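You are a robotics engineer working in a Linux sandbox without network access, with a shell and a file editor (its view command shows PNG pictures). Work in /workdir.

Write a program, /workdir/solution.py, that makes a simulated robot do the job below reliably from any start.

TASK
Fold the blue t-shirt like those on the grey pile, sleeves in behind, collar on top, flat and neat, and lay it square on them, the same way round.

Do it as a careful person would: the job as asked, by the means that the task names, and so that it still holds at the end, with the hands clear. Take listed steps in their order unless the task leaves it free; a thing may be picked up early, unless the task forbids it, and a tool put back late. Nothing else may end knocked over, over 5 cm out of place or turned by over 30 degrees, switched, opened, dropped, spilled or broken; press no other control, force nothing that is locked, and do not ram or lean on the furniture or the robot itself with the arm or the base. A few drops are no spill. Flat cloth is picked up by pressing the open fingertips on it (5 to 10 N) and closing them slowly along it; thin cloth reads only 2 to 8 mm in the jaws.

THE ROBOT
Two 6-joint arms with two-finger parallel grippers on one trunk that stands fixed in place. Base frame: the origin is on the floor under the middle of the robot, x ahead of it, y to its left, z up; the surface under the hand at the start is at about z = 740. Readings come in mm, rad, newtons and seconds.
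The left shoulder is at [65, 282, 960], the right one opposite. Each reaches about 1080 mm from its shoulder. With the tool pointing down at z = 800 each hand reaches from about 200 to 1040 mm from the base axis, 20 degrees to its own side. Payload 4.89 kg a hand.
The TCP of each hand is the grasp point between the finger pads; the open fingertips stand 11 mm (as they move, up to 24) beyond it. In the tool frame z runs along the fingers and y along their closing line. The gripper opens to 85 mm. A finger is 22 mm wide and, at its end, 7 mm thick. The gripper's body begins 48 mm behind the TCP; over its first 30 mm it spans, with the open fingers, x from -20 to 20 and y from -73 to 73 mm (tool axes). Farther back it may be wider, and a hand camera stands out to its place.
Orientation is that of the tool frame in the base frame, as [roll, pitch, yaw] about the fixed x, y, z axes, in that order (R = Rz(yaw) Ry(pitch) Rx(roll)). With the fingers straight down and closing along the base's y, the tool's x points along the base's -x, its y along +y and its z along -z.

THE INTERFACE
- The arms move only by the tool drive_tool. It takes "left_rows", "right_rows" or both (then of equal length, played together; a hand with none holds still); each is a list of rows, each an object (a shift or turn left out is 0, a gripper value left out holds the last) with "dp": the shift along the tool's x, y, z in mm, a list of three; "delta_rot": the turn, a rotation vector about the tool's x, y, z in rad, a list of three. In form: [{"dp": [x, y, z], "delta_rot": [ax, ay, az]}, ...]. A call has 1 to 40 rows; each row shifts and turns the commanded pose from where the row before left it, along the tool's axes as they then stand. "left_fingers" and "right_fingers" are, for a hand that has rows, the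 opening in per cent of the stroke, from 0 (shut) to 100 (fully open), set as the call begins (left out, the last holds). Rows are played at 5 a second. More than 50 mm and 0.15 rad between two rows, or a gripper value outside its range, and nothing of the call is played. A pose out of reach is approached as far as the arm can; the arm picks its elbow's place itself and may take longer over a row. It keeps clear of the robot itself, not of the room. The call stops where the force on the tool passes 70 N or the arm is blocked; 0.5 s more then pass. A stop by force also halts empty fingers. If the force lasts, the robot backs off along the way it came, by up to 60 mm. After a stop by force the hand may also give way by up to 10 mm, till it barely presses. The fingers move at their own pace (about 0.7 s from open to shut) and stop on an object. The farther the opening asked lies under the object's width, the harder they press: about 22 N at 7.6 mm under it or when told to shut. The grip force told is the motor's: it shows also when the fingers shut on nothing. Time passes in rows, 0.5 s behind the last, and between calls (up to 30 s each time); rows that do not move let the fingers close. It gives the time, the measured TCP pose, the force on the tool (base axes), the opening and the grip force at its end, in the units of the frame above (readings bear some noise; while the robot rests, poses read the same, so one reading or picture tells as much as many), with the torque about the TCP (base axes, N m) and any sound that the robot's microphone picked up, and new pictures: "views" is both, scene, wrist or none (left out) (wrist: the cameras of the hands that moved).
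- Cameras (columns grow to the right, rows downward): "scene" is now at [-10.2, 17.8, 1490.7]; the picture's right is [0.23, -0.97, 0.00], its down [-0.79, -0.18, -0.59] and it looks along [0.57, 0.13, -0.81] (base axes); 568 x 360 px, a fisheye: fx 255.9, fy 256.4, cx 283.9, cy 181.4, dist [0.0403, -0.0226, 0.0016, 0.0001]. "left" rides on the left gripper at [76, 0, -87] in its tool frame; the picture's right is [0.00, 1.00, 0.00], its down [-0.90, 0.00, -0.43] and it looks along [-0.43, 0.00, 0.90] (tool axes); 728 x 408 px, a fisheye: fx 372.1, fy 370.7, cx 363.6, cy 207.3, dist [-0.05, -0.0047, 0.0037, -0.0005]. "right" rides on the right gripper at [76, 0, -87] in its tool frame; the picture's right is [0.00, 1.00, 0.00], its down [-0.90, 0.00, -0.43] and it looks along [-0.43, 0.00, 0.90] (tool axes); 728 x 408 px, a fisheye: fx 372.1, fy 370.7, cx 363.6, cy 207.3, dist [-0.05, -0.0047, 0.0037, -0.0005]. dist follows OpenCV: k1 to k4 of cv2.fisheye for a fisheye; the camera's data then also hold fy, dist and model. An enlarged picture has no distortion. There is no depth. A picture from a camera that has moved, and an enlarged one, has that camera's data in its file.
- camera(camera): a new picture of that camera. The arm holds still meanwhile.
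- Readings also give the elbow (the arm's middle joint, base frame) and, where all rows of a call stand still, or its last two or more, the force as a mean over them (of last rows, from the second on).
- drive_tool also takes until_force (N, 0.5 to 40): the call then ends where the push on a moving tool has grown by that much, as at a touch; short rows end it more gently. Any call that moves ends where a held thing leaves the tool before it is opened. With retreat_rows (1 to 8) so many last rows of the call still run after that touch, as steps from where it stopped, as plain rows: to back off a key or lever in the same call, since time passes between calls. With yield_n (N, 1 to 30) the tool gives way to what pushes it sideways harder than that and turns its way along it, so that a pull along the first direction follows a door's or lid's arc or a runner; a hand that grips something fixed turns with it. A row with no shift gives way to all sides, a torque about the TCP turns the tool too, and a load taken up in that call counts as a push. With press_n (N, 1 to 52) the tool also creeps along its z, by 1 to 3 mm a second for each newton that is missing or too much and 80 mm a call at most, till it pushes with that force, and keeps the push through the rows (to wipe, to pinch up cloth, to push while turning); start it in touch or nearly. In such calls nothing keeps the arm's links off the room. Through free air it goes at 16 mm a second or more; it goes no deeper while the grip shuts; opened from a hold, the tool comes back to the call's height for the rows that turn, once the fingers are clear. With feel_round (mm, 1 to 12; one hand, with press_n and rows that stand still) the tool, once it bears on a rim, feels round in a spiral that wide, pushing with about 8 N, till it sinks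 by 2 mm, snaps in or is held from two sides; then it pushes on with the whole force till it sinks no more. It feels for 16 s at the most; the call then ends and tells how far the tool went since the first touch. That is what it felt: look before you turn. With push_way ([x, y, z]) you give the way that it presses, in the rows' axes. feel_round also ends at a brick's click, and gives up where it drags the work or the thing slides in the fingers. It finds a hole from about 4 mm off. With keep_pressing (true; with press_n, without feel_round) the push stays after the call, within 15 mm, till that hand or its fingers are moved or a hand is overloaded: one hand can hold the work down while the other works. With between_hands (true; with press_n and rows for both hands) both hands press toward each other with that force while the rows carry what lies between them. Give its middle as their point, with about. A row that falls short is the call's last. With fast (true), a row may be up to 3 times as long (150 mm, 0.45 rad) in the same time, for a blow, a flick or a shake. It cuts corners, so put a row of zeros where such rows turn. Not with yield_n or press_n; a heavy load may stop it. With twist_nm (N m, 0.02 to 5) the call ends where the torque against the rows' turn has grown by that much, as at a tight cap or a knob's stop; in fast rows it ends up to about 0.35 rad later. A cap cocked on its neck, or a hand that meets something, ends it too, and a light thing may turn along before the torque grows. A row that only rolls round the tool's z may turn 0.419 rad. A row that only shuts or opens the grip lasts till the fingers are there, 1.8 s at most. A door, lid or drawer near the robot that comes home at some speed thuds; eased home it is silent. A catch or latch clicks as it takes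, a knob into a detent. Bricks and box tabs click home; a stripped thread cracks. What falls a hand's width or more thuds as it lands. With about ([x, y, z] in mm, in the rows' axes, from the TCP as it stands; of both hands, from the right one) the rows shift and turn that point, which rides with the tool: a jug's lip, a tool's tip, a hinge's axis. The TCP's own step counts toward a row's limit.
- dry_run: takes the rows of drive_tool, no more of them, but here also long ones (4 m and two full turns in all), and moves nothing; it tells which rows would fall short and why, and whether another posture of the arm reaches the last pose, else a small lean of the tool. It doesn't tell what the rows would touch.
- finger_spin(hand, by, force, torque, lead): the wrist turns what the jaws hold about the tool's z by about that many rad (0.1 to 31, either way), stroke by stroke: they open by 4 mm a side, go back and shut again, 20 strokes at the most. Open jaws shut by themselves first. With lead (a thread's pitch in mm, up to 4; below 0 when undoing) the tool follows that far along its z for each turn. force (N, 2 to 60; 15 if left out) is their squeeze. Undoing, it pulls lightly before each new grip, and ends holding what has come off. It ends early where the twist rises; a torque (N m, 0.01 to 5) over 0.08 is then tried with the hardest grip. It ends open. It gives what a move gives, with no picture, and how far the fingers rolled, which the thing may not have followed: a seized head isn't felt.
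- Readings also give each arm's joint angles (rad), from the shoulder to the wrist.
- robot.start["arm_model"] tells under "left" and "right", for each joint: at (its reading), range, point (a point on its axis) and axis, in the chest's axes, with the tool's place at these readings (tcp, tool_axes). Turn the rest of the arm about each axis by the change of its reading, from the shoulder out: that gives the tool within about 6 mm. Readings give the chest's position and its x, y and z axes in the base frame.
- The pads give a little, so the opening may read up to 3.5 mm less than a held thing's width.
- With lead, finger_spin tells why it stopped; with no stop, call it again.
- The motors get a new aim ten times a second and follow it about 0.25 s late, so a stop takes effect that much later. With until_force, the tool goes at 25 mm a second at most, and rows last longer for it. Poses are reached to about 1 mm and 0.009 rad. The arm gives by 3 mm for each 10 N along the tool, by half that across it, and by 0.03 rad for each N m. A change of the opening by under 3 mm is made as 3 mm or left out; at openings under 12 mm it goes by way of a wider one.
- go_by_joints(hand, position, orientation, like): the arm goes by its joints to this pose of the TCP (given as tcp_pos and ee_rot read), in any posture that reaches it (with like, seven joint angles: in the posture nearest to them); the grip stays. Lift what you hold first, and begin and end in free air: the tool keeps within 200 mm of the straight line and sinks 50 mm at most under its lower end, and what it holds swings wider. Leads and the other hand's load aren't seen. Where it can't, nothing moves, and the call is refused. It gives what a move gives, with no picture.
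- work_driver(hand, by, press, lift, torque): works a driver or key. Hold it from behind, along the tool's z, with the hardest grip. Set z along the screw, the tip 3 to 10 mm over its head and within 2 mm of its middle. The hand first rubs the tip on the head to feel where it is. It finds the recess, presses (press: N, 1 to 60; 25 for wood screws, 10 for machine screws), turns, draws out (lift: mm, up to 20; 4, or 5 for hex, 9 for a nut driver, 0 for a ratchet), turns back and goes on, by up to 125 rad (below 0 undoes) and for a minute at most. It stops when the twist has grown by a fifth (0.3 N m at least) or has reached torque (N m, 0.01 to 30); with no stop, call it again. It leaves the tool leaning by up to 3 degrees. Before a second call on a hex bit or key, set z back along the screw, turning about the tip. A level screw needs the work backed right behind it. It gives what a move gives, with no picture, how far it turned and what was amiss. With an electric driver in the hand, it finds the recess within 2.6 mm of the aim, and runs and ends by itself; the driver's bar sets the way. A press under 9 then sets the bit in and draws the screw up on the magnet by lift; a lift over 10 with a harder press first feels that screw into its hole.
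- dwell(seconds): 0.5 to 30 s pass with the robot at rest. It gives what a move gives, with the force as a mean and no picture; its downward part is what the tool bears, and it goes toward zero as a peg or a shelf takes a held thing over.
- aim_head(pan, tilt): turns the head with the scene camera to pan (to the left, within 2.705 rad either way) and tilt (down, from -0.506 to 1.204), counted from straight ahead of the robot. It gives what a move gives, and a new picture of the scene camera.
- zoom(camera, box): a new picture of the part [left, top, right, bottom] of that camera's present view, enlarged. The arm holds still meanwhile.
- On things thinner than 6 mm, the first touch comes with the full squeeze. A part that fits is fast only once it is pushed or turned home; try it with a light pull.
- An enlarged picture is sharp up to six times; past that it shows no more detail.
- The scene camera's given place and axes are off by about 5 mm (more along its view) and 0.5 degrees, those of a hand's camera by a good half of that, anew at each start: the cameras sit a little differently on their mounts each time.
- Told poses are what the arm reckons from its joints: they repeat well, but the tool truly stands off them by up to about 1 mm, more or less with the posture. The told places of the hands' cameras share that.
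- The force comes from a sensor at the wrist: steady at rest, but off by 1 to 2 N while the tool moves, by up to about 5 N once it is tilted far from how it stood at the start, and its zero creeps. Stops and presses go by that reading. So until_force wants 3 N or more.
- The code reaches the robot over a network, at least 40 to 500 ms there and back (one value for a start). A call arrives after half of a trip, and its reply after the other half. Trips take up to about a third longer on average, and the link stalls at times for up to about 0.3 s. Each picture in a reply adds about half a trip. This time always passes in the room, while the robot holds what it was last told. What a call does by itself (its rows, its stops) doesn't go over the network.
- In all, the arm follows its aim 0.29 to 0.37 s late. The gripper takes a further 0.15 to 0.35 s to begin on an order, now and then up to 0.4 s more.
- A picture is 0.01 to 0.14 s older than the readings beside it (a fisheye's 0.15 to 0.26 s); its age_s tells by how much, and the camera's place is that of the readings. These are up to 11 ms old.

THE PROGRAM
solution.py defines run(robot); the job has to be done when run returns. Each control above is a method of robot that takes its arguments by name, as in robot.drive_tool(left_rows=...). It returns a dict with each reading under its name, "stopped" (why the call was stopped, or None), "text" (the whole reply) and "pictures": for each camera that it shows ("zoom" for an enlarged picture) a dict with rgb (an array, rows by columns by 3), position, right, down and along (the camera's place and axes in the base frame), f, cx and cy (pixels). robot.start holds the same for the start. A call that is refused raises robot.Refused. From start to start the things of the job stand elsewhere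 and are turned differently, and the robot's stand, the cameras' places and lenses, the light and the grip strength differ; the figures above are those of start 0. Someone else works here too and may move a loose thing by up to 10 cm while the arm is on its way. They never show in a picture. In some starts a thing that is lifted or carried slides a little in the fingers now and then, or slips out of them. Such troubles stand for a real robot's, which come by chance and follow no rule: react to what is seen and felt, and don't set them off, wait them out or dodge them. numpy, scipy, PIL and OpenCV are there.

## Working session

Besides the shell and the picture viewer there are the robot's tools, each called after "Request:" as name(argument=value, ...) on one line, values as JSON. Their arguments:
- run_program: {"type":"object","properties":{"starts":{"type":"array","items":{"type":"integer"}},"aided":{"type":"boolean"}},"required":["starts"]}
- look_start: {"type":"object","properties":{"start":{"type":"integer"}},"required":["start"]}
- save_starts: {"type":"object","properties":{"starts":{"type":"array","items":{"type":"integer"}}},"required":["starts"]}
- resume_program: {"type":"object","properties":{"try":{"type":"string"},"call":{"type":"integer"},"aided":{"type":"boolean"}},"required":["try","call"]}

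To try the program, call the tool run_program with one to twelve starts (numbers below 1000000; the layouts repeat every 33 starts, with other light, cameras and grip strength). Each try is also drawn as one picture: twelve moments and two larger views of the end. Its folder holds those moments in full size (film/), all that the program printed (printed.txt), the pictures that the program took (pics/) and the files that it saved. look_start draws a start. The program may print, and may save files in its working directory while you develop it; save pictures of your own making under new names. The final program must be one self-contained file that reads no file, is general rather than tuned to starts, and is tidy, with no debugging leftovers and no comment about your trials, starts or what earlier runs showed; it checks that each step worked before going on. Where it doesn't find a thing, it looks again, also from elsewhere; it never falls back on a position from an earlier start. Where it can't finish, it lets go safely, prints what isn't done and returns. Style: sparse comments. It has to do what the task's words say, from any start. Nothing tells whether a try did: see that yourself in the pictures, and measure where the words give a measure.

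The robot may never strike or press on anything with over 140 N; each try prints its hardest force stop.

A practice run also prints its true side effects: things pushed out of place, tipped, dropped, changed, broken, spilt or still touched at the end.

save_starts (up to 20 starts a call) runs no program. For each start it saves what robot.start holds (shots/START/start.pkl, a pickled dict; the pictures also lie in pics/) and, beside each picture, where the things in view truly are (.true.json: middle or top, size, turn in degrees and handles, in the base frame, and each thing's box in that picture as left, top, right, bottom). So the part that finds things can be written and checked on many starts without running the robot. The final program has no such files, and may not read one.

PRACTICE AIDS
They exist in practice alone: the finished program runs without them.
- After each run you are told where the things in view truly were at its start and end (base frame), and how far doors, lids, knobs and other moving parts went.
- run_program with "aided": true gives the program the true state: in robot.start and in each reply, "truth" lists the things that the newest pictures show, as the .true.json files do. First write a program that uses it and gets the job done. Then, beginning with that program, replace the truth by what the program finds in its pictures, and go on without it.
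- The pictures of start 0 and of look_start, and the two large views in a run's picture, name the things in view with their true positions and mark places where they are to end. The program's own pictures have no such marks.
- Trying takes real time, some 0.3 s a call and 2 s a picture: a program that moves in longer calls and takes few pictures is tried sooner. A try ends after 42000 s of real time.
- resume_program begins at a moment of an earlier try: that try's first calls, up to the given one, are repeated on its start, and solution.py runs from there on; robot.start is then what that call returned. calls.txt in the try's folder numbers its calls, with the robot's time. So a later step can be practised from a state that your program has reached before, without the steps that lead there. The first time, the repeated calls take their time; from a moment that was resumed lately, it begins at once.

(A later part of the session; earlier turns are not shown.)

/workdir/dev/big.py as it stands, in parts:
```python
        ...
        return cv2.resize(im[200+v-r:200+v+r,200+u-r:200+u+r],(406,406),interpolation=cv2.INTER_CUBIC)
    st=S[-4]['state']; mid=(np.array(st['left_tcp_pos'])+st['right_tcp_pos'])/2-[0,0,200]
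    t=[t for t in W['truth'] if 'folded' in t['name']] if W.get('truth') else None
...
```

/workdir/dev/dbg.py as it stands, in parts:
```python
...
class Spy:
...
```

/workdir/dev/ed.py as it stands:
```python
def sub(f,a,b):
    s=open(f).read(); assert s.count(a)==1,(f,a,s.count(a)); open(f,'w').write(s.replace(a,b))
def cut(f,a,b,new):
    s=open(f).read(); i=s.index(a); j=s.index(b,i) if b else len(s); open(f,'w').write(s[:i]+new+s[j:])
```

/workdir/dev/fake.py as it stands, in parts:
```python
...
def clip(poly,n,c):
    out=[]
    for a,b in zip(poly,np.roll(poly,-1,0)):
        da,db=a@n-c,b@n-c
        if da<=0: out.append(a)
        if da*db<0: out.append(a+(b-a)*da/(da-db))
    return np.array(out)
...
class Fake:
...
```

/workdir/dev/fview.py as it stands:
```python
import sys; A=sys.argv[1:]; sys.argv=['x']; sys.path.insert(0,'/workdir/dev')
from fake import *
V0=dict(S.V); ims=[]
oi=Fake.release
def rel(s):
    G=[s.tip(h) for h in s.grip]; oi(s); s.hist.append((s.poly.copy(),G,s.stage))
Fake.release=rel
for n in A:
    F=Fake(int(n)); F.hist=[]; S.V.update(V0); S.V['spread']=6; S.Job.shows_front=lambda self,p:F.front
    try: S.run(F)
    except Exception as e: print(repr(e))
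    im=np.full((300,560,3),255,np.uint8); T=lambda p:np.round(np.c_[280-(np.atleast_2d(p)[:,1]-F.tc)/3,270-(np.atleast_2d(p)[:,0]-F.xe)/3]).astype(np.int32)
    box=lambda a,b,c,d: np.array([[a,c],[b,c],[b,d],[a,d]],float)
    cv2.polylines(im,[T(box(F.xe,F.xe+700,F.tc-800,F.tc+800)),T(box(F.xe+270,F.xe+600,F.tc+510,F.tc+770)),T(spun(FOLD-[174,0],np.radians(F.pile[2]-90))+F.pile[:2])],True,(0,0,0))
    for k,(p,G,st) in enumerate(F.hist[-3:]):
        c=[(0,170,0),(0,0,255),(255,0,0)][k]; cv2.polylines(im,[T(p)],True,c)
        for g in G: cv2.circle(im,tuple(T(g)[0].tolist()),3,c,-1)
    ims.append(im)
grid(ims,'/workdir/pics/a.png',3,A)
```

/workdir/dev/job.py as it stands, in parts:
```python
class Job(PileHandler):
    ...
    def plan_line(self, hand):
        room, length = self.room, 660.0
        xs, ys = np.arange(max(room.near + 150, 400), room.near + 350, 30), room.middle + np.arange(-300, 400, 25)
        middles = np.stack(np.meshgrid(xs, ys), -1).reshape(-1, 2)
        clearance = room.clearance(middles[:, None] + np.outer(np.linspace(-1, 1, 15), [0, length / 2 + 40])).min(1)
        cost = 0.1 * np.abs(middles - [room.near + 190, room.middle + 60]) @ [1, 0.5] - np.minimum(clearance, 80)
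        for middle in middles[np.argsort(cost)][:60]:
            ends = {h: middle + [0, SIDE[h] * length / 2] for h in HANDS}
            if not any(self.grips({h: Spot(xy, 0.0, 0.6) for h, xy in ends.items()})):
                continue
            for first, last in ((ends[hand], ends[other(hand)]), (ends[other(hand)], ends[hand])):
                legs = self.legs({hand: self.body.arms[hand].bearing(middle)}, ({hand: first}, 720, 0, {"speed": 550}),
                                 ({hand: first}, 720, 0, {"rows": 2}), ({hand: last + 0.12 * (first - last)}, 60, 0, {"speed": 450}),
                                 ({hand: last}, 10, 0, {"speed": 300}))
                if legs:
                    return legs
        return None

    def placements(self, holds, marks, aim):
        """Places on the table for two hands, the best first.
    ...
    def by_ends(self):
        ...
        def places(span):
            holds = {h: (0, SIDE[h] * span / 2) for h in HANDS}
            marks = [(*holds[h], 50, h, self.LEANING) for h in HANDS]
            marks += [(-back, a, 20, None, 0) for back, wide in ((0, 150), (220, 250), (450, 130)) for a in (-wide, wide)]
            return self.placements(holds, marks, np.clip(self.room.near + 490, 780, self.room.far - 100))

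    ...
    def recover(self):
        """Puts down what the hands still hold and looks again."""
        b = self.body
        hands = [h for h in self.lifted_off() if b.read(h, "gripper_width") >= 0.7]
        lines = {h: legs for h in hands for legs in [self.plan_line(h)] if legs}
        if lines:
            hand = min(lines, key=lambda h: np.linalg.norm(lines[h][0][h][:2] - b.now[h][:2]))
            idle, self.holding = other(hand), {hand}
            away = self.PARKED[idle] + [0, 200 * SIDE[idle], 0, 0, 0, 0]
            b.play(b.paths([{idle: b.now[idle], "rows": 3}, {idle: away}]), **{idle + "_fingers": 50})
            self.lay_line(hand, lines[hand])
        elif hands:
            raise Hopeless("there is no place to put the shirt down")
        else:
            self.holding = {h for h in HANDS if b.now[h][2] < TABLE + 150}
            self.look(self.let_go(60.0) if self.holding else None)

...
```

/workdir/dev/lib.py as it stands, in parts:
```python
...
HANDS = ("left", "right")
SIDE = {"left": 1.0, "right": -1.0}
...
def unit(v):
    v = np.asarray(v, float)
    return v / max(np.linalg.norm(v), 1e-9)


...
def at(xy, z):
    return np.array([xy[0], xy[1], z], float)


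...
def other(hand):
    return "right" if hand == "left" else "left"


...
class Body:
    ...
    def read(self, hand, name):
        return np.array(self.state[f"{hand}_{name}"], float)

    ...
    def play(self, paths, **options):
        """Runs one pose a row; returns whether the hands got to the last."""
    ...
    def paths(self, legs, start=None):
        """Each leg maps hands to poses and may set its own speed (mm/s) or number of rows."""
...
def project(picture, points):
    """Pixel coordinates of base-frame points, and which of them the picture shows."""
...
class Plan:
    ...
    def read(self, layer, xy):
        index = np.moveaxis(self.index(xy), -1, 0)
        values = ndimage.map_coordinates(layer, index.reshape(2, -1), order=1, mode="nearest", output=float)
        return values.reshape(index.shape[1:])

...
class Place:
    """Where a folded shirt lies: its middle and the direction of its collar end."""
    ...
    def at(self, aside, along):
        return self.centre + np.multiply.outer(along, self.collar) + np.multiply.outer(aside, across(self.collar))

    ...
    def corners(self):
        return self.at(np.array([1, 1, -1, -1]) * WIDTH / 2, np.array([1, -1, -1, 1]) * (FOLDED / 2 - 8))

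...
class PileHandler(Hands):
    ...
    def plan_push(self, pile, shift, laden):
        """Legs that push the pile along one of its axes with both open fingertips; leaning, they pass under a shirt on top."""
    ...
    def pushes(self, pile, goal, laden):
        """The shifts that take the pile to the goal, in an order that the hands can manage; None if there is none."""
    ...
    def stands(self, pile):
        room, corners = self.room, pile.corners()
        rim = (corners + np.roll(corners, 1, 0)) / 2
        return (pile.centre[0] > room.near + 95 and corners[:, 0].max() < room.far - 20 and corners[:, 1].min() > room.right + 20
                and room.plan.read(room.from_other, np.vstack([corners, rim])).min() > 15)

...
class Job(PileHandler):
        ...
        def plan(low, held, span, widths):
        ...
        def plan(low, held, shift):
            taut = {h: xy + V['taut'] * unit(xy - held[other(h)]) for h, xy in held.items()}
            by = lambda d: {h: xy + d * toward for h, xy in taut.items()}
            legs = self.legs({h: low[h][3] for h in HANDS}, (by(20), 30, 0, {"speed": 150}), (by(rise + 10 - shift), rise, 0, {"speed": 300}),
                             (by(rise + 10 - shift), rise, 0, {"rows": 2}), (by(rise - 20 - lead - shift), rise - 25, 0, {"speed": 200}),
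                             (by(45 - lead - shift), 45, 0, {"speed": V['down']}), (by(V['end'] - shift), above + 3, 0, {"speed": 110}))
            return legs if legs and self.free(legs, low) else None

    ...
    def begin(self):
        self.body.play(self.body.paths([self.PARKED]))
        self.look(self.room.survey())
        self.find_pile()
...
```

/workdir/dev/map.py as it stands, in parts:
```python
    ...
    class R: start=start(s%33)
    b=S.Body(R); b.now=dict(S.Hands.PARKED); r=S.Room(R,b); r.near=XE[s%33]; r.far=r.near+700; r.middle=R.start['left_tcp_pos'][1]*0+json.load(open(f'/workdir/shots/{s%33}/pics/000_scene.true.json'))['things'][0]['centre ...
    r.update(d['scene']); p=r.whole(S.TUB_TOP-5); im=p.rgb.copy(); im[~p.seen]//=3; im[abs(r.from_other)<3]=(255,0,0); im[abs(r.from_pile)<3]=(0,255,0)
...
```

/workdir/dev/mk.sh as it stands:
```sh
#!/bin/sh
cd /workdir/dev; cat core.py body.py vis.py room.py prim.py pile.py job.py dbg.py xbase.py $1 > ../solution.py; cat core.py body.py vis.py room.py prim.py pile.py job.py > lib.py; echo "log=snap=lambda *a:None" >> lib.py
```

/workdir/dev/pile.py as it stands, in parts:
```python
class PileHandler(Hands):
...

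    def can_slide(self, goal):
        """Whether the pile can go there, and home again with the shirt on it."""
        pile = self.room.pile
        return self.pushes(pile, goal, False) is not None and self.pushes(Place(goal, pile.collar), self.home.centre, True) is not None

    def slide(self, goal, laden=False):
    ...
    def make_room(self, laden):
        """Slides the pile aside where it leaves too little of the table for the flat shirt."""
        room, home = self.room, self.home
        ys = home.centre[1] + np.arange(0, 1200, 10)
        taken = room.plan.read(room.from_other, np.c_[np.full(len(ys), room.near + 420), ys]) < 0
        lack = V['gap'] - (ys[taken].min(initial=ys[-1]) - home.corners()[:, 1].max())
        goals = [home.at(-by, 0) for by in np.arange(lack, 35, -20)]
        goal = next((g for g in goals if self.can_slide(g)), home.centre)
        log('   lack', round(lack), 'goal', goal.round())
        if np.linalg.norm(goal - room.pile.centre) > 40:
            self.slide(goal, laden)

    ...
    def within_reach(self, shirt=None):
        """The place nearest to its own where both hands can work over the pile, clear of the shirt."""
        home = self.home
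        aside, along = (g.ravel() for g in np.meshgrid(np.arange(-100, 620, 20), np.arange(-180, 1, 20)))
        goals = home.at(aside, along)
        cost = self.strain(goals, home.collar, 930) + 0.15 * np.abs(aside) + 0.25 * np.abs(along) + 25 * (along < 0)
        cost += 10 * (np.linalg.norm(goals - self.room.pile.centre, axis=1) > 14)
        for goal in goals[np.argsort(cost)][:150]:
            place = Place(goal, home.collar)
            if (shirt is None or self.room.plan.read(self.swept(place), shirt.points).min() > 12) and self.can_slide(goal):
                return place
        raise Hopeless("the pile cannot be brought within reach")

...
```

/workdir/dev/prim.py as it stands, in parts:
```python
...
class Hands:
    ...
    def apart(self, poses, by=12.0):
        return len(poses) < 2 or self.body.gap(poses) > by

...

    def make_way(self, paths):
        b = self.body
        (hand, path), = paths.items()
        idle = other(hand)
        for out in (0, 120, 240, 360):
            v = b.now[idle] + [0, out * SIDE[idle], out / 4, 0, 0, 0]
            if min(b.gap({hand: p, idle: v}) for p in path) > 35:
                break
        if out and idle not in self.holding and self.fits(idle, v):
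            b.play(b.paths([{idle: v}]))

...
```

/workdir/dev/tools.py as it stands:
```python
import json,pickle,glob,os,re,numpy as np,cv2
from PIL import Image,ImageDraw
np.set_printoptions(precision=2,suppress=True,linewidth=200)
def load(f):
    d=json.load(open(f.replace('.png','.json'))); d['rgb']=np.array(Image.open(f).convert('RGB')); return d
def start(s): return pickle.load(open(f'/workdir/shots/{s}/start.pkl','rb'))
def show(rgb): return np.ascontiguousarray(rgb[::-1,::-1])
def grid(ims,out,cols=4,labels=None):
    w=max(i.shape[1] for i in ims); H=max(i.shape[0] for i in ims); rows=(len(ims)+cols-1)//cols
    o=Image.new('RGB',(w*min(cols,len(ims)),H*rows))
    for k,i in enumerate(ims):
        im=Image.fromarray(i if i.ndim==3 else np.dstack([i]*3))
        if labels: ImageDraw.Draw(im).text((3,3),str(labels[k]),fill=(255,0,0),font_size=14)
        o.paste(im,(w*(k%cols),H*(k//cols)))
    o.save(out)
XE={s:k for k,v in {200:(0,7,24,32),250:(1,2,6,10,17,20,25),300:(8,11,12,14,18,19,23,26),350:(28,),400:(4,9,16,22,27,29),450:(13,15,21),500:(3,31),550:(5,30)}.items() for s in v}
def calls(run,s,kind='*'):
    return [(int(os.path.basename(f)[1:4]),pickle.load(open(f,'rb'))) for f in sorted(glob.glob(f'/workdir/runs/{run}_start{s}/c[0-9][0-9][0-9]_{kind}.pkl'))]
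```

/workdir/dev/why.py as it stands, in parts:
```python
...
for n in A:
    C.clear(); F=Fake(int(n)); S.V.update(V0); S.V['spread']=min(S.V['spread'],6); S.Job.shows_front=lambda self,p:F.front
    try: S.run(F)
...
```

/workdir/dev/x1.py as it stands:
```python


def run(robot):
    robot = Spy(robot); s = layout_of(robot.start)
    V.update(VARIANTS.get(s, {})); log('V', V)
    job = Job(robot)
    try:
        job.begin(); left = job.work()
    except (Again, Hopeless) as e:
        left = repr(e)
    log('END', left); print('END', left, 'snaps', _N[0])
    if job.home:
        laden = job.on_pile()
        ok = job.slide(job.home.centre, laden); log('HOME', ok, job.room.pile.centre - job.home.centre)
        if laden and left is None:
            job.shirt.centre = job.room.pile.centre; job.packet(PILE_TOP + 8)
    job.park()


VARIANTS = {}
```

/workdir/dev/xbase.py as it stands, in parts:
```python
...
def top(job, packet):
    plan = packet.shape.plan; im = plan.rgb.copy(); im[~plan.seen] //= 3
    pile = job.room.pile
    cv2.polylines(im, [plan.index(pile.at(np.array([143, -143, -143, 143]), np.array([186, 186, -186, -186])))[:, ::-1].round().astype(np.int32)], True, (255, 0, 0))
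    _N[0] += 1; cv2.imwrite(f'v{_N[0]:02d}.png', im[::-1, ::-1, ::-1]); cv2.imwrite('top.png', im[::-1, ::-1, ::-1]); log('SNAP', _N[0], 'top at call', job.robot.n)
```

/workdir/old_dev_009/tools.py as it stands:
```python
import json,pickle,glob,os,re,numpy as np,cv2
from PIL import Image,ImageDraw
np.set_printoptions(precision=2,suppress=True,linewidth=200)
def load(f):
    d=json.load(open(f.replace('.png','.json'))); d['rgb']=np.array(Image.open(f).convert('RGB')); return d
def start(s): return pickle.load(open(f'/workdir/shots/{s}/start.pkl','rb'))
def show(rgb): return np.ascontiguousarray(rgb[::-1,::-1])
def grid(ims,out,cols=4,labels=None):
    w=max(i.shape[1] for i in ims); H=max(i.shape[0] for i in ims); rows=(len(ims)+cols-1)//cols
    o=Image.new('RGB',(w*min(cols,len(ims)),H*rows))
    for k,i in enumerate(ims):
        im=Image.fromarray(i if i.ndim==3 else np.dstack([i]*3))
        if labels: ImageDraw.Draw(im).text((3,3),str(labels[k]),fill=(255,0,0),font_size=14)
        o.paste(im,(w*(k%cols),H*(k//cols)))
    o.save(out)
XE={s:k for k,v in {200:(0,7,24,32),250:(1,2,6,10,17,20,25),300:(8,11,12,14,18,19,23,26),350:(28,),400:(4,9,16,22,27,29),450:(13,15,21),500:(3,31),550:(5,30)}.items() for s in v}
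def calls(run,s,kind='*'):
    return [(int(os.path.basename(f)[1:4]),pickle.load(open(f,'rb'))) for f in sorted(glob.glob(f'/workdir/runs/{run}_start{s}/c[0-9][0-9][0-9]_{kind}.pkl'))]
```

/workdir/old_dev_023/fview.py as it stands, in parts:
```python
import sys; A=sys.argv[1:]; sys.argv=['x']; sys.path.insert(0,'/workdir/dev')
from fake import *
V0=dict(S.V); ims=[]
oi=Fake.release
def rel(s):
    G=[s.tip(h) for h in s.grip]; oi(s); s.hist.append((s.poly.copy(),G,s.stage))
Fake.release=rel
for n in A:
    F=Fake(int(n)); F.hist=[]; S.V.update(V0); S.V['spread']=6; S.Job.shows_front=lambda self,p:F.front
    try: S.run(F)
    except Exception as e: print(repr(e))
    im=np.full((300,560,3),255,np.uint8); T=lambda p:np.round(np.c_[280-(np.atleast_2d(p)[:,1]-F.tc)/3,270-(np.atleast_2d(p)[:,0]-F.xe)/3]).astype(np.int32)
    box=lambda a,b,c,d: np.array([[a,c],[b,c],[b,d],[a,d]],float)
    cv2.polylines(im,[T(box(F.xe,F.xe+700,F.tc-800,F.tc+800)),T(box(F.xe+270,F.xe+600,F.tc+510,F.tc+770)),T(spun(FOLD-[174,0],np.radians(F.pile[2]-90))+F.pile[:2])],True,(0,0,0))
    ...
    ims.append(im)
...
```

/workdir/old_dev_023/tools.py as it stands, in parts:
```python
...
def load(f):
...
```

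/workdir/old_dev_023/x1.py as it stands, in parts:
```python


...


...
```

```bash
cd /workdir/runs/024_start6; grep -v '^    \(T\|!\) ' log.txt | grep -v '^V' | cut -c1-170 | tail -42; cd ../../dev; rm -f ../pics/a.png; python - <<'E'
from tools import *
ims=[c['pictures']['scene']['rgb'] for n,c in calls('024',6,'drive_tool') if 'scene' in c['pictures']]
ims.append(np.array(Image.open('/workdir/runs/024_start6/top.png')))
grid(ims,'/workdir/pics/a.png',2)
E
```

```text
SNAP 1 look error [0. 0.]
   folded [568. 188.] [ 0.02 -1.  ] size 270 690 ext 286 696 fill 0.918 notch 18 peaks [ 65. -84.]
   drape ('left', 'right') [ 676. -110.] [ 470. -120.] 42 [0. 0.] [0. 0.] [ 0.1 -0. ] [0.5 0.3] [0. 0.] [0. 0.]
#4 drive_tool {'left_rows': 7, 'right_rows': 7, 'views': 'wrist', 'left_fingers': 49.41, 'right_fingers': 49.41, 'fast': True} real 3/8 clock 200.8
    left [675.1, -110.6, 973.4] F [0.0, 0.1, -0.1] w 42.2 g 0.1
    right [468.8, -120.0, 974.2] F [0.0, 1.0, 0.2] w 42.2 g 0.1
   reg [-2.79  1.29] 137 1.0
   reg [-1.32  5.4 ] 136 1.0
#5 drive_tool {'left_rows': 10, 'right_rows': 10, 'fast': True} real 11/19 clock 203.8
    left [674.7, -108.7, 771.5] F [0.3, 0.2, 0.1] w 42.2 g 0.4
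    right [468.9, -114.7, 770.7] F [-0.2, 0.9, 0.2] w 42.2 g 0.0
#6 drive_tool {'left_rows': 3, 'right_rows': 3, 'press_n': 9.0} real 22/41 clock 205.2
    left [673.6, -108.6, 765.8] F [0.7, 0.5, 9.8] w 42.5 g 2.0
    right [469.2, -114.2, 765.7] F [-0.2, 0.6, 6.5] w 42.5 g 0.3
#7 drive_tool {'left_rows': 4, 'right_rows': 4, 'press_n': 9.0, 'left_fingers': 0, 'right_fingers': 0} real 121/162 clock 211.6
    left [674.2, -108.7, 767.5] F [-1.2, -0.4, 9.7] w 3.0 g 12.4
    right [470.2, -113.7, 767.8] F [0.0, 2.8, 8.9] w 5.2 g 10.0
#8 drive_tool {'left_rows': 2, 'right_rows': 2, 'left_fingers': 0, 'right_fingers': 0} real 24/186 clock 212.7
    left [673.1, -108.7, 768.2] F [0.4, -0.6, 3.9] w 3.0 g 13.2
    right [469.0, -114.8, 768.4] F [1.0, 2.1, 2.8] w 4.8 g 9.1
   held 3.0 4.8
#9 drive_tool {'left_rows': 40, 'right_rows': 40} real 112/299 clock 221.7
    left [641.1, 257.0, 1416.6] F [0.8, -1.3, -0.3] w 3.0 g 12.4
    right [643.5, 42.3, 1413.4] F [0.5, 1.3, -1.0] w 4.4 g 6.5
#10 drive_tool {'left_rows': 2, 'right_rows': 2, 'views': 'scene'} real 13/312 clock 222.9
    left [643.5, 256.2, 1420.3] F [1.2, -1.7, 0.0] w 3.0 g 11.8
    right [641.4, 37.9, 1416.9] F [1.4, 1.8, -1.0] w 4.4 g 6.7
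#11 drive_tool {'left_rows': 14, 'right_rows': 14, 'views': 'scene'} real 46/358 clock 226.6
    left [332.3, 254.0, 1074.3] F [0.5, -0.6, -0.7] w 3.0 g 11.5
    right [334.4, 45.1, 1073.8] F [-0.6, 1.3, -0.4] w 4.4 g 6.2
#12 drive_tool {'left_rows': 14, 'right_rows': 14} real 54/411 clock 230.2
    left [640.5, 257.4, 781.0] F [-0.8, -0.8, 0.6] w 3.0 g 11.8
    right [643.6, 45.9, 782.4] F [-1.4, 1.6, 1.7] w 4.4 g 7.6
#13 drive_tool {'left_rows': 10, 'right_rows': 10, 'views': 'scene', 'right_fingers': 37.65, 'left_fingers': 37.65, 'fast': True} real 24/435 clock 232.9
    left [417.7, 379.9, 1268.6] F [0.4, 0.3, -0.8] w 31.4 g 0.0
    right [378.4, -328.4, 1269.3] F [0.1, 0.9, -0.8] w 32.6 g 0.0
#14 zoom {'camera': 'scene', 'box': [203, 149, 355, 260]} real 1/436 clock None
SNAP 2 look error [-2.05  3.35]
#15 drive_tool {'left_rows': 6, 'views': 'wrist', 'left_fingers': 100, 'fast': True} real 3/439 clock 235.3
    left [543.7, 63.0, 1184.1] F [0.4, -0.4, -0.7] w 85.1 g 0.1
SNAP 3 top at call 15
   folded [557. 153.] [1.   0.04] size 380 312 ext 403 329 fill 0.845 notch 10 peaks [ 24. -47.]
```

View /workdir/pics/a.png

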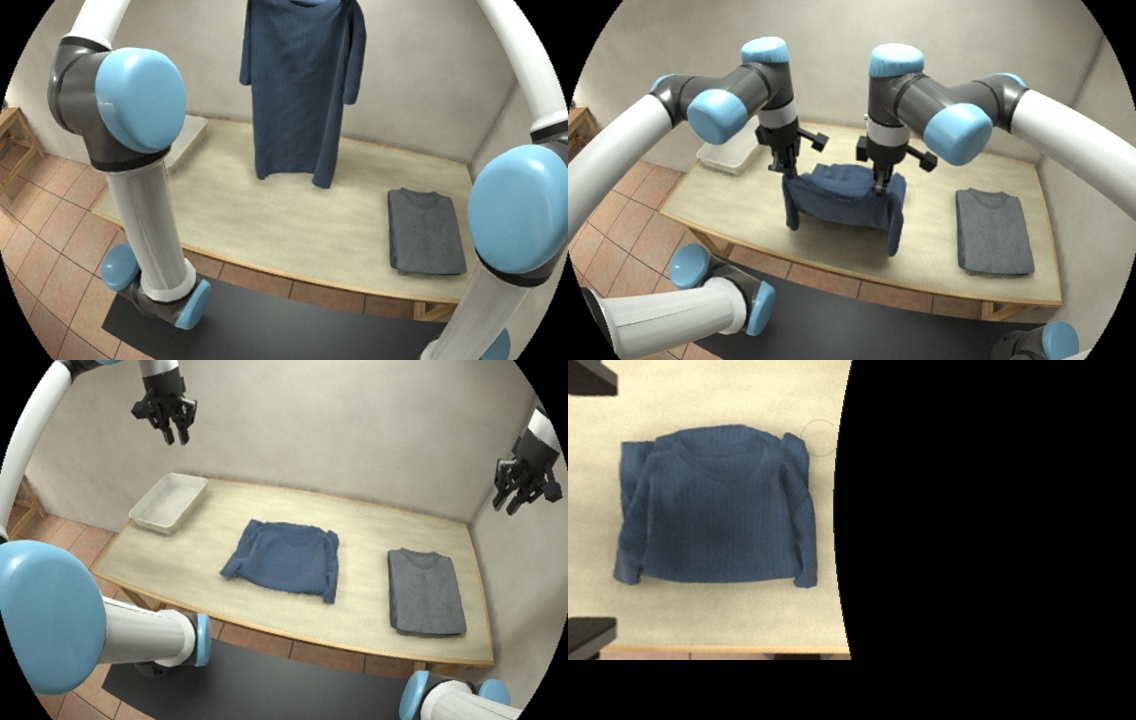

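```bash
cd /workdir/dev; rm -f ../pics/a.png; cat > hang.py <<'E'
"""hang.py run starts: the scene pictures taken while the packet hangs"""
import sys; from tools import *; import lib as S
ims=[];N=[]
for s in sys.argv[2:]:
    for n,c in calls(sys.argv[1],s,'drive_tool'):
        st=c['state']
        if 'scene' in c['pictures'] and st['left_gripper_width']<15 and st['right_gripper_width']<15 and np.linalg.norm(np.subtract(st['left_tcp_pos'],st['right_tcp_pos']))<260:
            p=c['pictures']['scene']; m=(np.array(st['left_tcp_pos'])+st['right_tcp_pos'])/2; a=S.unit(np.subtract(st['right_tcp_pos'],st['left_tcp_pos']))
            v,u=np.mgrid[-40:440:1.5,-220:220:1.5]; P=m+u[...,None]*a-v[...,None]*S.UP
            x,y,_=S.project(p,P); im=cv2.remap(p['rgb'],x,y,cv2.INTER_CUBIC); ims.append((255*(im/255.)**.6).astype(np.uint8)); N.append(f'{s}:{n}')
grid(ims,'/workdir/pics/a.png',5,N)
E
python hang.py 023 0 1 2 4 6 8
```

```text
(no output)
```

View /workdir/pics/a.png

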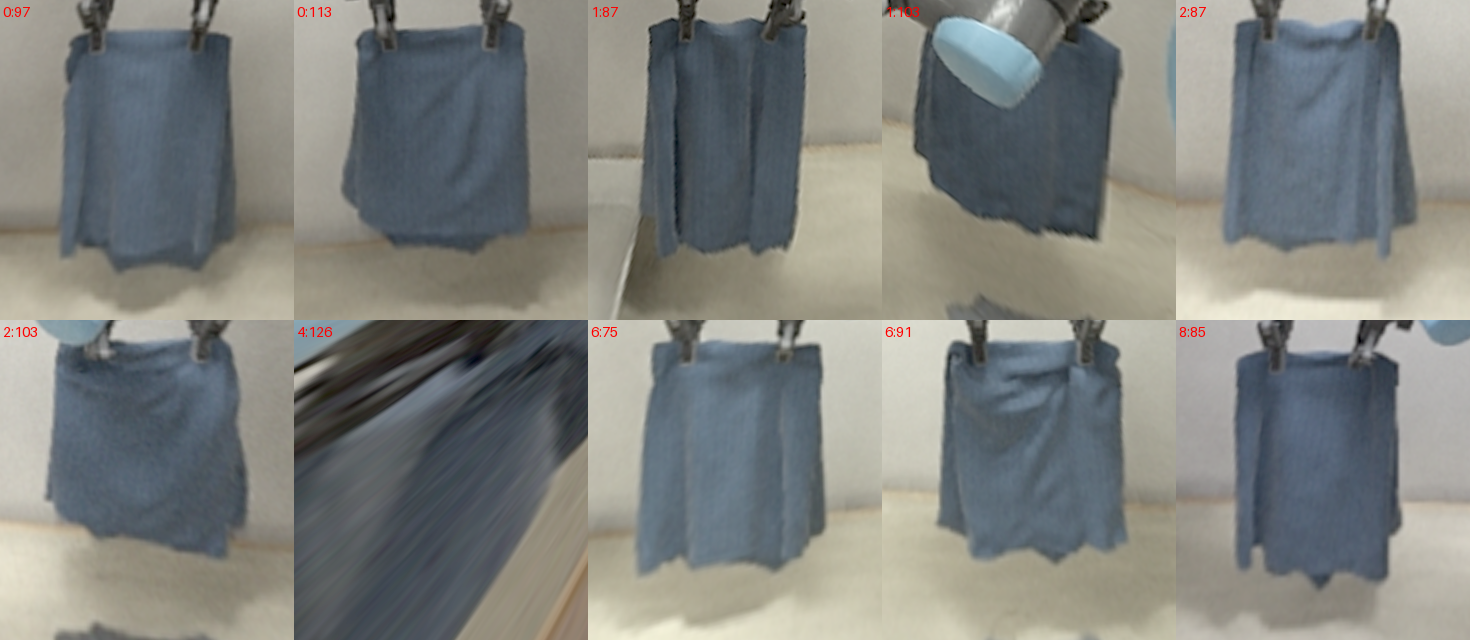

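```bash
cd /workdir/dev; sed -i "s/S.V\['spread'\]=min(S.V\['spread'\],6)/S.V['steps']=int(os.environ.get('N',5))/" why.py; sed -i "s/S.V\['spread'\]=6/S.V['steps']=int(os.environ.get('N',5))/" fview.py; python why.py 5; rm -f ../pics/a.png; N=4 python fview.py 5 30 3 31 13 1 > /dev/null; python - <<'E'
import sys; sys.argv=['x']; sys.path.insert(0,'/workdir/dev')
from fake import *
F=Fake(30); j=S.Job(S.Spy(F)); j.begin(); r=j.room; print(r.near,r.far,r.right,j.home.centre)
for by in (130,90,50):
    g=j.home.at(-by,0); P=S.Place(g,j.home.collar)
    print(by,g,j.stands(P),P.corners().round().tolist(),j.pushes(r.pile,g,False),j.pushes(P,j.home.centre,True))
E
```

```text
AttributeError("'Fake' object has no attribute 'I'")
== 5  259('gap', 800, -300, 700, 700, -300, 700) 118('left', 'stretch', 800, -300, 700)
550.5272216796875 1242.5272216796875 -642.7923583984375 [ 845.5  -222.36]
130 [ 823.07 -350.41] True [[1023.0, -240.0], [672.0, -179.0], [623.0, -461.0], [974.0, -522.0]] [array([ -22.43, -128.05])] None
90 [ 829.97 -311.01] True [[1030.0, -201.0], [679.0, -139.0], [630.0, -421.0], [981.0, -483.0]] [array([-15.53, -88.65])] None
50 [ 836.87 -271.61] True [[1037.0, -161.0], [686.0, -100.0], [637.0, -382.0], [988.0, -443.0]] [array([ -8.63, -49.25])] None
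```

View /workdir/pics/a.png

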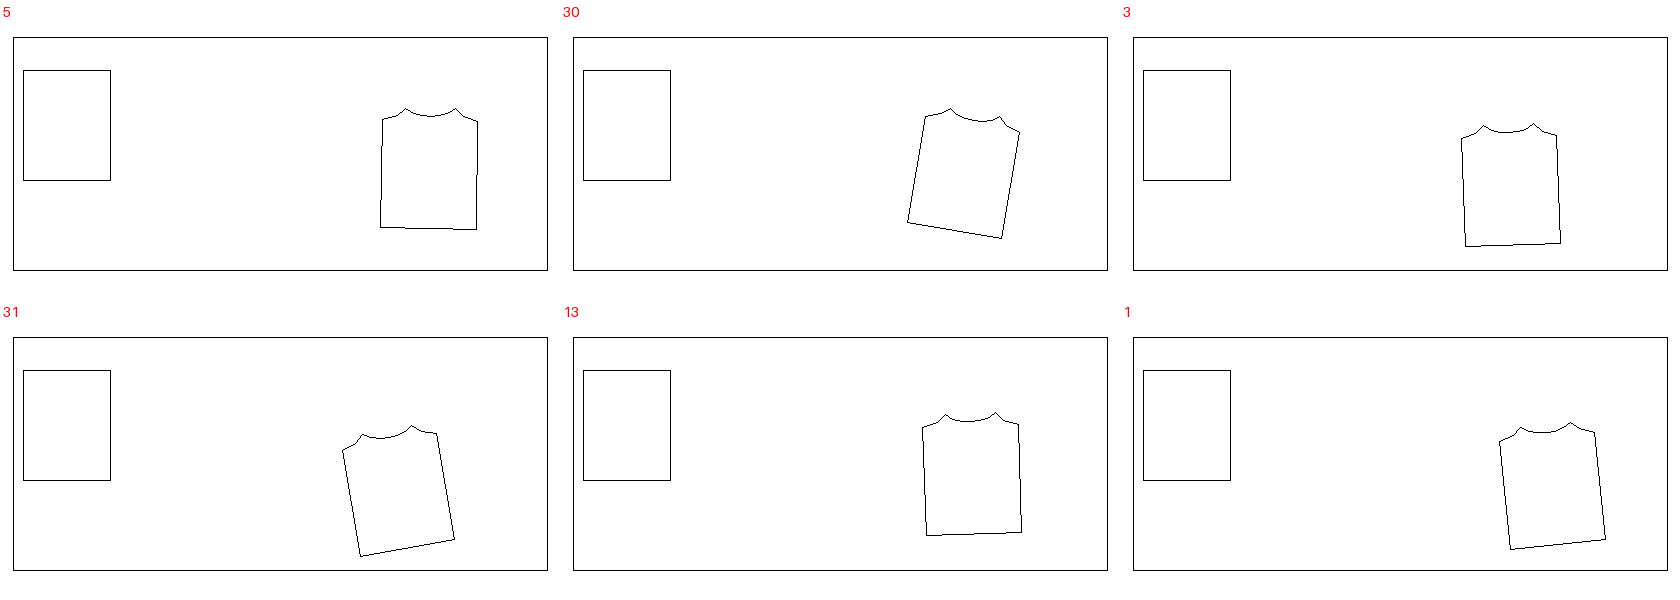

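```bash
cd /workdir/dev; sh mk.sh x1.py; python why.py 5; rm -f ../pics/a.png; N=4 python fview.py 5 30 3 31 13 1 > /dev/null; python - <<'E'
import sys; sys.argv=['x']; sys.path.insert(0,'/workdir/dev')
from fake import *
F=Fake(30); j=S.Job(S.Spy(F)); j.begin(); r=j.room; h=j.home
print(j.stands(h), r.plan.read(r.from_other,h.corners()))
for by in (130,50):
    g=j.home.at(-by,0); P=S.Place(g,j.home.collar)
    print(j.plan_push(P,h.centre-g,True) is not None)
E
```

```text
END the shirt could not be folded neatly snaps 5
== 5 llf 626('left', 'stretch', 1000, 300, 700) 104('right', 'stretch', 1000, 300, 700) 48('left', 'things', 900, 300, 700) 20('left', 'things', 1000, 300, 700)
True [480.57 538.01 256.3  198.86]
False
False
```

View /workdir/pics/a.png

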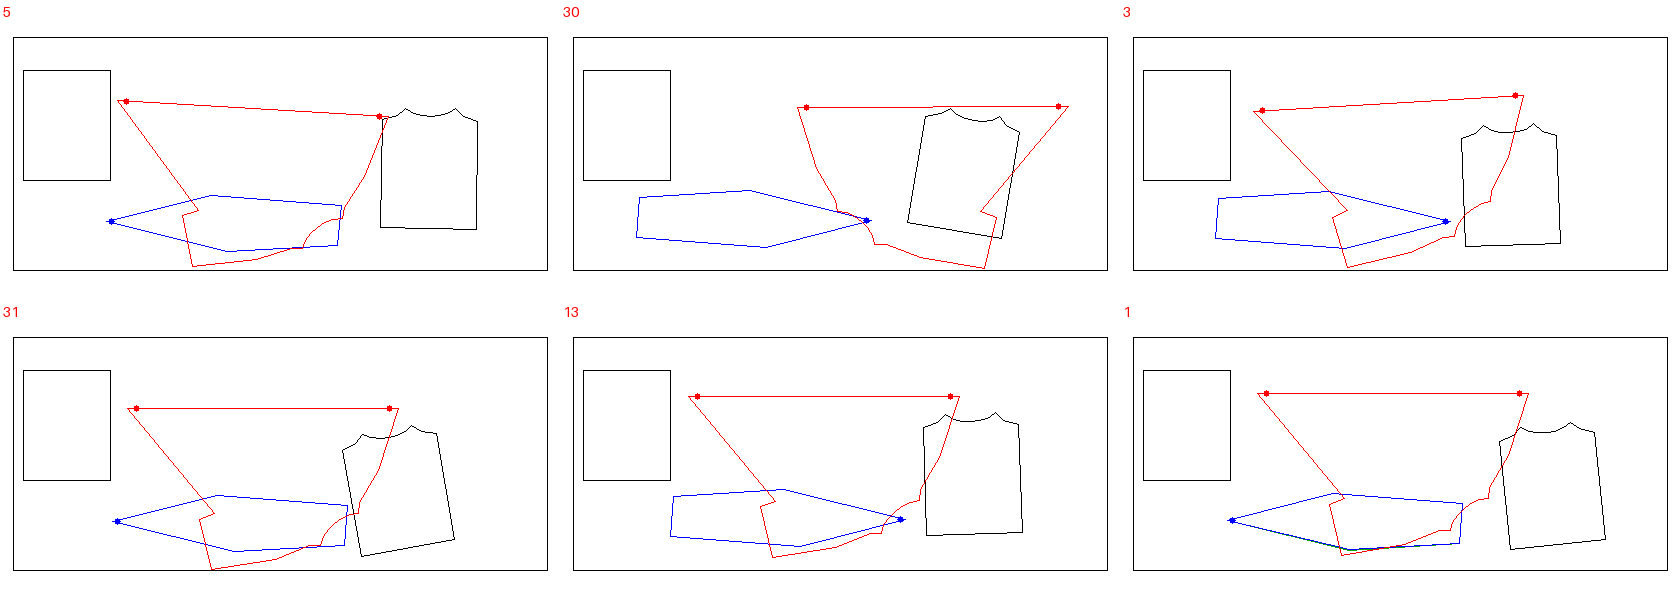

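```bash
cd /workdir/dev; python - <<'E'
from ed import *
sub('pile.py','''    def can_slide(self, goal):
        """Whether the pile can go there, and home again with the shirt on it."""
        pile = self.room.pile
        return self.pushes(pile, goal, False) is not None and self.pushes(Place(goal, pile.collar), self.home.centre, True) is not None
''','''    def can_slide(self, goal, laden):
        """Whether the pile can go there and, laden or not, home again."""
        pile = self.room.pile
        return self.pushes(pile, goal, False) is not None and self.pushes(Place(goal, pile.collar), self.home.centre, laden) is not None
''')
sub('pile.py',"if self.can_slide(g)), home.centre)","if self.can_slide(g, False)), home.centre)")
sub('pile.py',"and self.can_slide(goal):","and self.can_slide(goal, True):")
sub('job.py',"((0, 150), (220, 250), (450, 130))","((0, 150), (220, 250), (350, 170))")
sub('job.py',"np.clip(self.room.near + 490, 780, self.room.far - 100))","np.clip(self.room.near + 490, 780, min(950, self.room.far - 100)))")
E
sh mk.sh x1.py; python fake.py 5 30 3 31 17 | cut -c1-200; grep -A3 'START 17' /tmp/fake/log.txt | cut -c1-100; sed -n '/START 17/,$p' /tmp/fake/log.txt | grep -v '^    \(T\|!\) \|^V' | cut -c1-150 | head -40
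```

```text
5 550 llflflflflflfl END the shirt could not be folded neatly snaps 16 [0 0] clock 284.0 cpu 17 6 ['relined']
30 550 .llflflflfl. END the shirt could not be folded neatly snaps 16 [0. 1.] clock 245.8 cpu 32 4 ['relined']
3 500 .llfffsp.Pp. END None snaps 12 [-7. -2.] clock 230.3 cpu 11 0 
31 500 .llfffsp.Pp. END None snaps 12 [ 0. -2.] clock 218.4 cpu 6 0 
17 250 llfffsp.Pp. END None snaps 12 [-0. -2.] clock 203.7 cpu 7 14 ['heap: ARMS -24']
START 17
V {'press': 9.0, 'once': True, 'stretch': 4.0, 'hem': 18, 'lead': 15, 'taut': 3, 'down': 250, 'end':
#1 drive_tool {'left_rows': 3, 'right_rows': 3, 'fast': True} real 0/0 clock 1.5
    left [420.1, 380.0, 1269.9] F [0, 0, 0] w 85.0 g 0.1
START 17
#1 drive_tool {'left_rows': 3, 'right_rows': 3, 'fast': True} real 0/0 clock 1.5
    left [420.1, 380.0, 1269.9] F [0, 0, 0] w 85.0 g 0.1
    right [380.0, -330.1, 1270.0] F [0, 0, 0] w 85.0 g 0.0
#2 aim_head {'pan': 0.04, 'tilt': 0.87} real 0/0 clock 1.5
#3 aim_head {'pan': -0.12, 'tilt': 0.87} real 0/0 clock 1.5
#4 zoom {'camera': 'scene', 'box': [252, 172, 316, 229]} real 0/0 clock 1.5
SNAP 1 look error [0. 0.]
#5 drive_tool {'right_rows': 6, 'views': 'wrist', 'right_fingers': 100, 'fast': True} real 0/0 clock 3.6
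    right [559.6, -353.2, 1184.0] F [0, 0, 0] w 85.0 g 0.0
   pile [ 565.12 -441.4 ] [ 1.   -0.04] 290 359 21
   lack 39 goal [ 564. -481.]
#6 drive_tool {'left_rows': 4, 'right_rows': 4, 'views': 'scene', 'fast': True} real 0/0 clock 5.3
    left [420.0, 380.0, 1270.0] F [0, 0, 0] w 85.0 g 0.1
    right [380.0, -329.9, 1270.1] F [0, 0, 0] w 85.0 g 0.0
#7 zoom {'camera': 'scene', 'box': [252, 172, 316, 229]} real 0/0 clock 5.3
SNAP 2 look error [0. 0.]
SNAP 2 fit error [0. 0.]
   merit 0.27 area 40
#8 drive_tool {'right_rows': 4, 'views': 'wrist', 'right_fingers': 49.41, 'fast': True} real 0/0 clock 7.0
    right [437.9, -142.8, 974.2] F [0, 0, 0] w 42.0 g 0.0
   tip [1.77 0.16]
#9 drive_tool {'right_rows': 10, 'fast': True} real 0/0 clock 9.9
    right [439.7, -142.8, 769.8] F [0, 0, 0] w 42.0 g 0.0
#10 drive_tool {'right_rows': 3, 'press_n': 9.0} real 0/0 clock 11.4
    right [439.7, -142.8, 770.3] F [0, 0, 7.0] w 42.0 g 0.0
#11 drive_tool {'right_rows': 4, 'press_n': 9.0, 'right_fingers': 0} real 0/0 clock 13.1
    right [439.7, -142.8, 770.3] F [0, 0, 7.0] w 6 g 0.0
#12 drive_tool {'right_rows': 2, 'right_fingers': 0} real 0/0 clock 14.4
    right [439.7, -142.8, 776.3] F [0, 0, 0] w 6 g 0.0
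#13 drive_tool {'left_rows': 4, 'fast': True} real 0/0 clock 16.1
    left [420.0, 740.0, 1360.0] F [0, 0, 0] w 85.0 g 0.1
#14 drive_tool {'right_rows': 22, 'fast': True} real 0/0 clock 21.4
    right [390.7, 504.2, 771.5] F [0, 0, 0] w 6 g 0.0
#15 drive_tool {'left_rows': 13, 'right_rows': 13, 'views': 'scene', 'right_fingers': 37.65, 'fast': True} real 0/0 clock 24.9
    left [420.0, 380.0, 1270.4] F [0, 0, 0] w 85.0 g 0.1
    right [380.0, -330.0, 1269.8] F [0, 0, 0] w 32.0 g 0.0
#16 zoom {'camera': 'scene', 'box': [166, 190, 323, 244]} real 0/1 clock 24.9
SNAP 3 look error [0. 0.]
SNAP 3 fit error [0. 0.]
```

```bash
cd /workdir/dev; python - <<'E'
from ed import *
sub('job.py','''                if legs:
                    return legs
        return None

    def placements''','''                if legs and all(self.apart({hand: leg[hand], other(hand): self.aside(other(hand))}, 35) for leg in legs):
                    return legs
        return None

    def placements''')
sub('prim.py','''    def make_way(self, paths):''','''    def aside(self, hand):
        return self.PARKED[hand] + [0, 240 * SIDE[hand], 60, 0, 0, 0]

    def make_way(self, paths):''')
sub('job.py','''            away = self.PARKED[idle] + [0, 200 * SIDE[idle], 0, 0, 0, 0]
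            b.play(b.paths([{idle: b.now[idle], "rows": 3}, {idle: away}])''','''            b.play(b.paths([{idle: b.now[idle], "rows": 3}, {idle: self.aside(idle)}])''')
E
sh mk.sh x1.py; python why.py 5 30;  grep -v '^    \(left\|right\|T\|!\) ' /tmp/fake/log.txt | grep -v '^#' | grep -v '^V\|SNAP\|reg\|tip ' | cut -c1-200 | head -44; rm -f ../pics/a.png; N=4 python fview.py 5 30 3 > /dev/null
```

```text
END the shirt could not be folded neatly snaps 6
== 5 llfl 48('left', 'things', 900, 300, 800) 26('left', 'things', 900, 300, 700) 16('left', 'things', 800, 300, 700)
END the shirt could not be folded neatly snaps 11
== 30 .llf. 1270('left', 'things', 700, 700, 700) 876('left', 'things', 700, 600, 700) 297('left', 'stretch', 900, -200, 700) 254('left', 'things', 700, 800, 700) 54('right', 'stretch', 700, 100, 700) 32('left', 'stretch', 700, 700, 700) 24('left', 'stretch', 700, 800, 700)
   pile [ 853.89 -547.72] [ 1.   -0.01] 290 358 21
   lack 26 goal [ 854. -548.]
   merit 0.26 area 40
   merit 0.27 area 82
   merit 0.32 area 82
   lay 1 159 [971.91 317.16] [1018.09 -451.45] back 560 lean 0.0 0.0 0.0 0.0 0.0 0.0 0.2 0.3
   lay 1 159 [971.91 317.16] [1018.09 -451.45] back 560 lean 0.0 0.0 0.0 0.0 0.0 0.0 0.2 0.3
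   span 759
   lay 1 131 [919.59 349.42] [1010.41 -403.71] back 560 lean 0.0 0.0 0.0 0.0 0.0 0.0 0.0 0.2
   merit 0.6 area 237
   widths 1 [  0   0   0   0 325 322 302 251 251 250 250 249 249 248 248 247] False
   widths -1 [276 340 373 358 313 267 225 180 135  90  48   2   0   0   0   0] False
END the shirt could not be folded neatly
HOME True [0. 0.]
   pile [ 845.5  -222.36] [ 0.98 -0.17] 289 359 21
   lack 132 goal [ 823. -352.]
   push right [ -23. -130.] lean [-0. -0.]
   pile [ 821.91 -352.01] [ 0.98 -0.17] 290 358 21
   merit 0.25 area 38
   merit 0.29 area 82
   merit 0.3 area 82
   lay 1 25 [926.91 587.51] [ 973.09 -181.1 ] back 560 lean 0.0 0.0 0.0 0.0 0.0 0.0 0.2 0.2
   lay 1 25 [926.91 587.51] [ 973.09 -181.1 ] back 560 lean 0.0 0.0 0.0 0.0 0.0 0.0 0.2 0.2
   span 758
   lay 1 8 [950.  582.3] [ 950.   -175.89] back 560 lean 0.0 0.0 0.0 0.0 0.0 0.0 0.0 0.2
   merit 0.53 area 230
   widths 1 [271 333 367 352 310 264 222 177 134  89  46   1   0   0   0   0] False
   widths -1 [  0   0   0   0 325 322 302 251 250 250 249 249 248 248 247 246] False
AGAIN the shirt is not where it was seen
END the shirt could not be folded neatly
   push right [ 23. 130.] lean [-0.09 -0.49]
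   pile [ 844.55 -228.56] [ 0.99 -0.16] 275 357 20
HOME True [-0.95 -6.2 ]
```

View /workdir/pics/a.png

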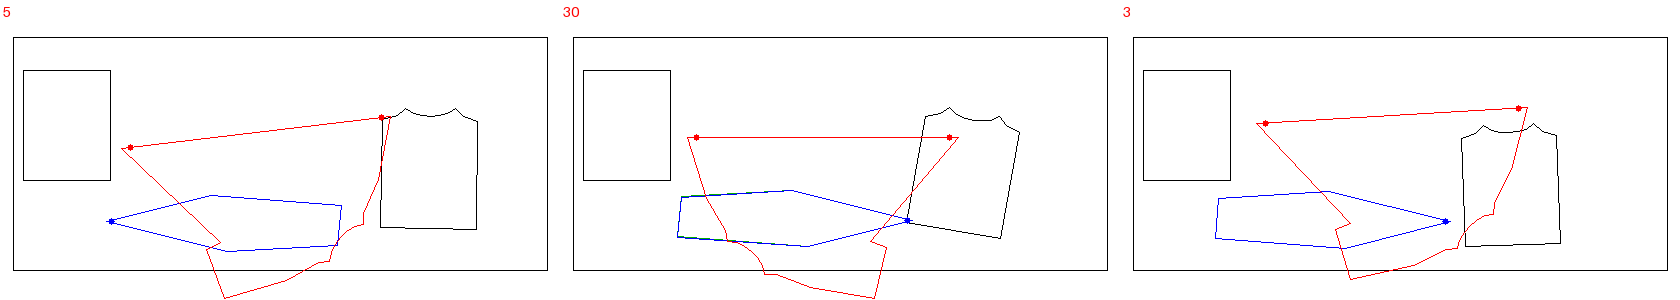

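```bash
cd /workdir/dev; python - <<'E'
from ed import *
sub('job.py',"((0, 150), (220, 250), (350, 170))","((0, 150), (220, 250), (425, 130))")
sub('job.py',"min(950, self.room.far - 100)))","min(1020, self.room.far - 100)))")
sub('job.py',"marks = [(*holds[h], 50, h, self.LEANING) for h in HANDS]","marks = [(*holds[h], 50, h, self.LEANING - 25) for h in HANDS]")
sub('dbg.py',"gap=820","gap=870")
E
sh mk.sh x1.py; (OMP_NUM_THREADS=1 timeout 560 python fake.py $(seq 0 2 32) > /tmp/f1.txt 2>&1 &  OMP_NUM_THREADS=1 timeout 560 python fake2.py $(seq 1 2 31) > /tmp/f2.txt 2>&1; wait); cat /tmp/f1.txt /tmp/f2.txt | cut -c1-220 | grep -v 'END None.* 0 $'
```

```text
16 400 .llfffsp.Pp. END None snaps 12 [ 1. -2.] clock 210.6 cpu 6 3 ['strip: unreachable right [789.  45. 847.] [0.39 1.39 0.   1.17 1.48 0.38] -2']
30 550 .llfffsllffffs. END the shirt could not be folded neatly snaps 15 [0. 1.] clock 280.1 cpu 21 2 ['relined']
11 300 .llfffsp.Pp. END None snaps 12 [-0. -2.] clock 213.8 cpu 7 1 ['placed: unreachable right [672.  76. 906.] [ 0.63  1.34  0.    0.88  1.97 -0.67] -0']Traceback (most recent call last):
  File "<stdin>", line 5, in <module>
  File "/workdir/dev/ed.py", line 2, in sub
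    s=open(f).read(); assert s.count(a)==1,(f,a,s.count(a)); open(f,'w').write(s.replace(a,b))
                             ^^^^^^^^^^^^^
AssertionError: ('dbg.py', 'gap=820', 0)
```

```bash
cd /workdir/dev; sed -i 's/gap=820/gap=870/' xbase.py; sh mk.sh x1.py; python why2.py 30; grep 'folded\|lay\|lack' /tmp/fake/log.txt | cut -c1-150
```

```text
spots {'left': array([666., 152.]), 'right': array([808., 152.])} grips 14 [13, 12]
spots {'right': array([666., 152.]), 'left': array([808., 152.])} grips 34 [20, 10]
[([781.0, 380.0], [1.0, 0.0]), ([761.0, 360.0], [1.0, 0.0]), ([781.0, 400.0], [1.0, 0.0]), ([781.0, 420.0], [1.0, 0.0]), ([701.0, 420.0], [0.0, 1.0]), ([701.0, 400.0], [0.0, 1.0]), ([721.0, 360.0], [0.0, 1.0])]
[((354, (660, 400), (800, 400)), 98), ((354, (640, 300), (800, 300)), 56), ((354, (800, 400), (660, 400)), 51), ((424, (640, 300), (800, 300)), 48), ((424, (640, 320), (800, 320)), 28), ((424, (800, 300), (640, 300)), 27), ((424, (800, 200), (640, 200)), 27), ((424, (780, 500), (620, 500)), 25)]
[[array([665.53, 152.04, 766.78,  -0.  ,   0.  ,  -0.  ]), array([812.73, 151.75, 769.7 ,  -0.  ,  -0.36,   0.  ])], [array([663.76, 152.05, 767.99,  -0.  ,   0.12,  -0.  ]), array([811.04, 151.75, 768.97,  -0.  ,  -0.24,   0.  ])], [array([662.02, 152.05, 768.97,  -0.  ,   0.24,  -0.  ]), array([809.3 , 151.76, 767.99,  -0.  ,  -0.12,   0.  ])]]
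   lack 182 goal [ 818. -382.]
   lay 1 70 [1005.    568.21] [1005.   -201.79] back 560 lean 0.0 0.0 0.0 0.0 0.0 0.0 0.3 0.3
   lay 1 70 [1005.    568.21] [1005.   -201.79] back 560 lean 0.0 0.0 0.0 0.0 0.0 0.0 0.3 0.3
   lay 1 70 [1005.    552.91] [1005.   -206.49] back 560 lean 0.0 0.0 0.0 0.0 0.0 0.0 0.3 0.3
   lay 1.0 42 [988.71 456.77] [1014.35 -150.35] back 590 lean 0.0 0.0 0.0 0.0 0.0 0.0 0.2 0.4
   lay 1.0 42 [988.71 456.77] [1014.35 -150.35] back 590 lean 0.0 0.0 0.0 0.0 0.0 0.0 0.2 0.4
   lay 1.0 42 [988.47 452.84] [1014.58 -146.42] back 590 lean 0.0 0.0 0.0 0.0 0.0 0.0 0.2 0.4
   lay -1.0 -8 [600.53 470.49] [ 600.53 -144.08] back 440 lean 1.0 1.2 1.0 1.2 0.0 0.0 0.0 0.0
   lay -1.0 -8 [600.53 470.23] [ 600.53 -143.81] back 440 lean 1.0 1.2 1.0 1.2 0.0 0.0 0.0 0.0
   folded [737. 182.] [0. 1.] size 262 688 ext 263 690 fill 0.968 notch 21 peaks [ 66. -85.]
```

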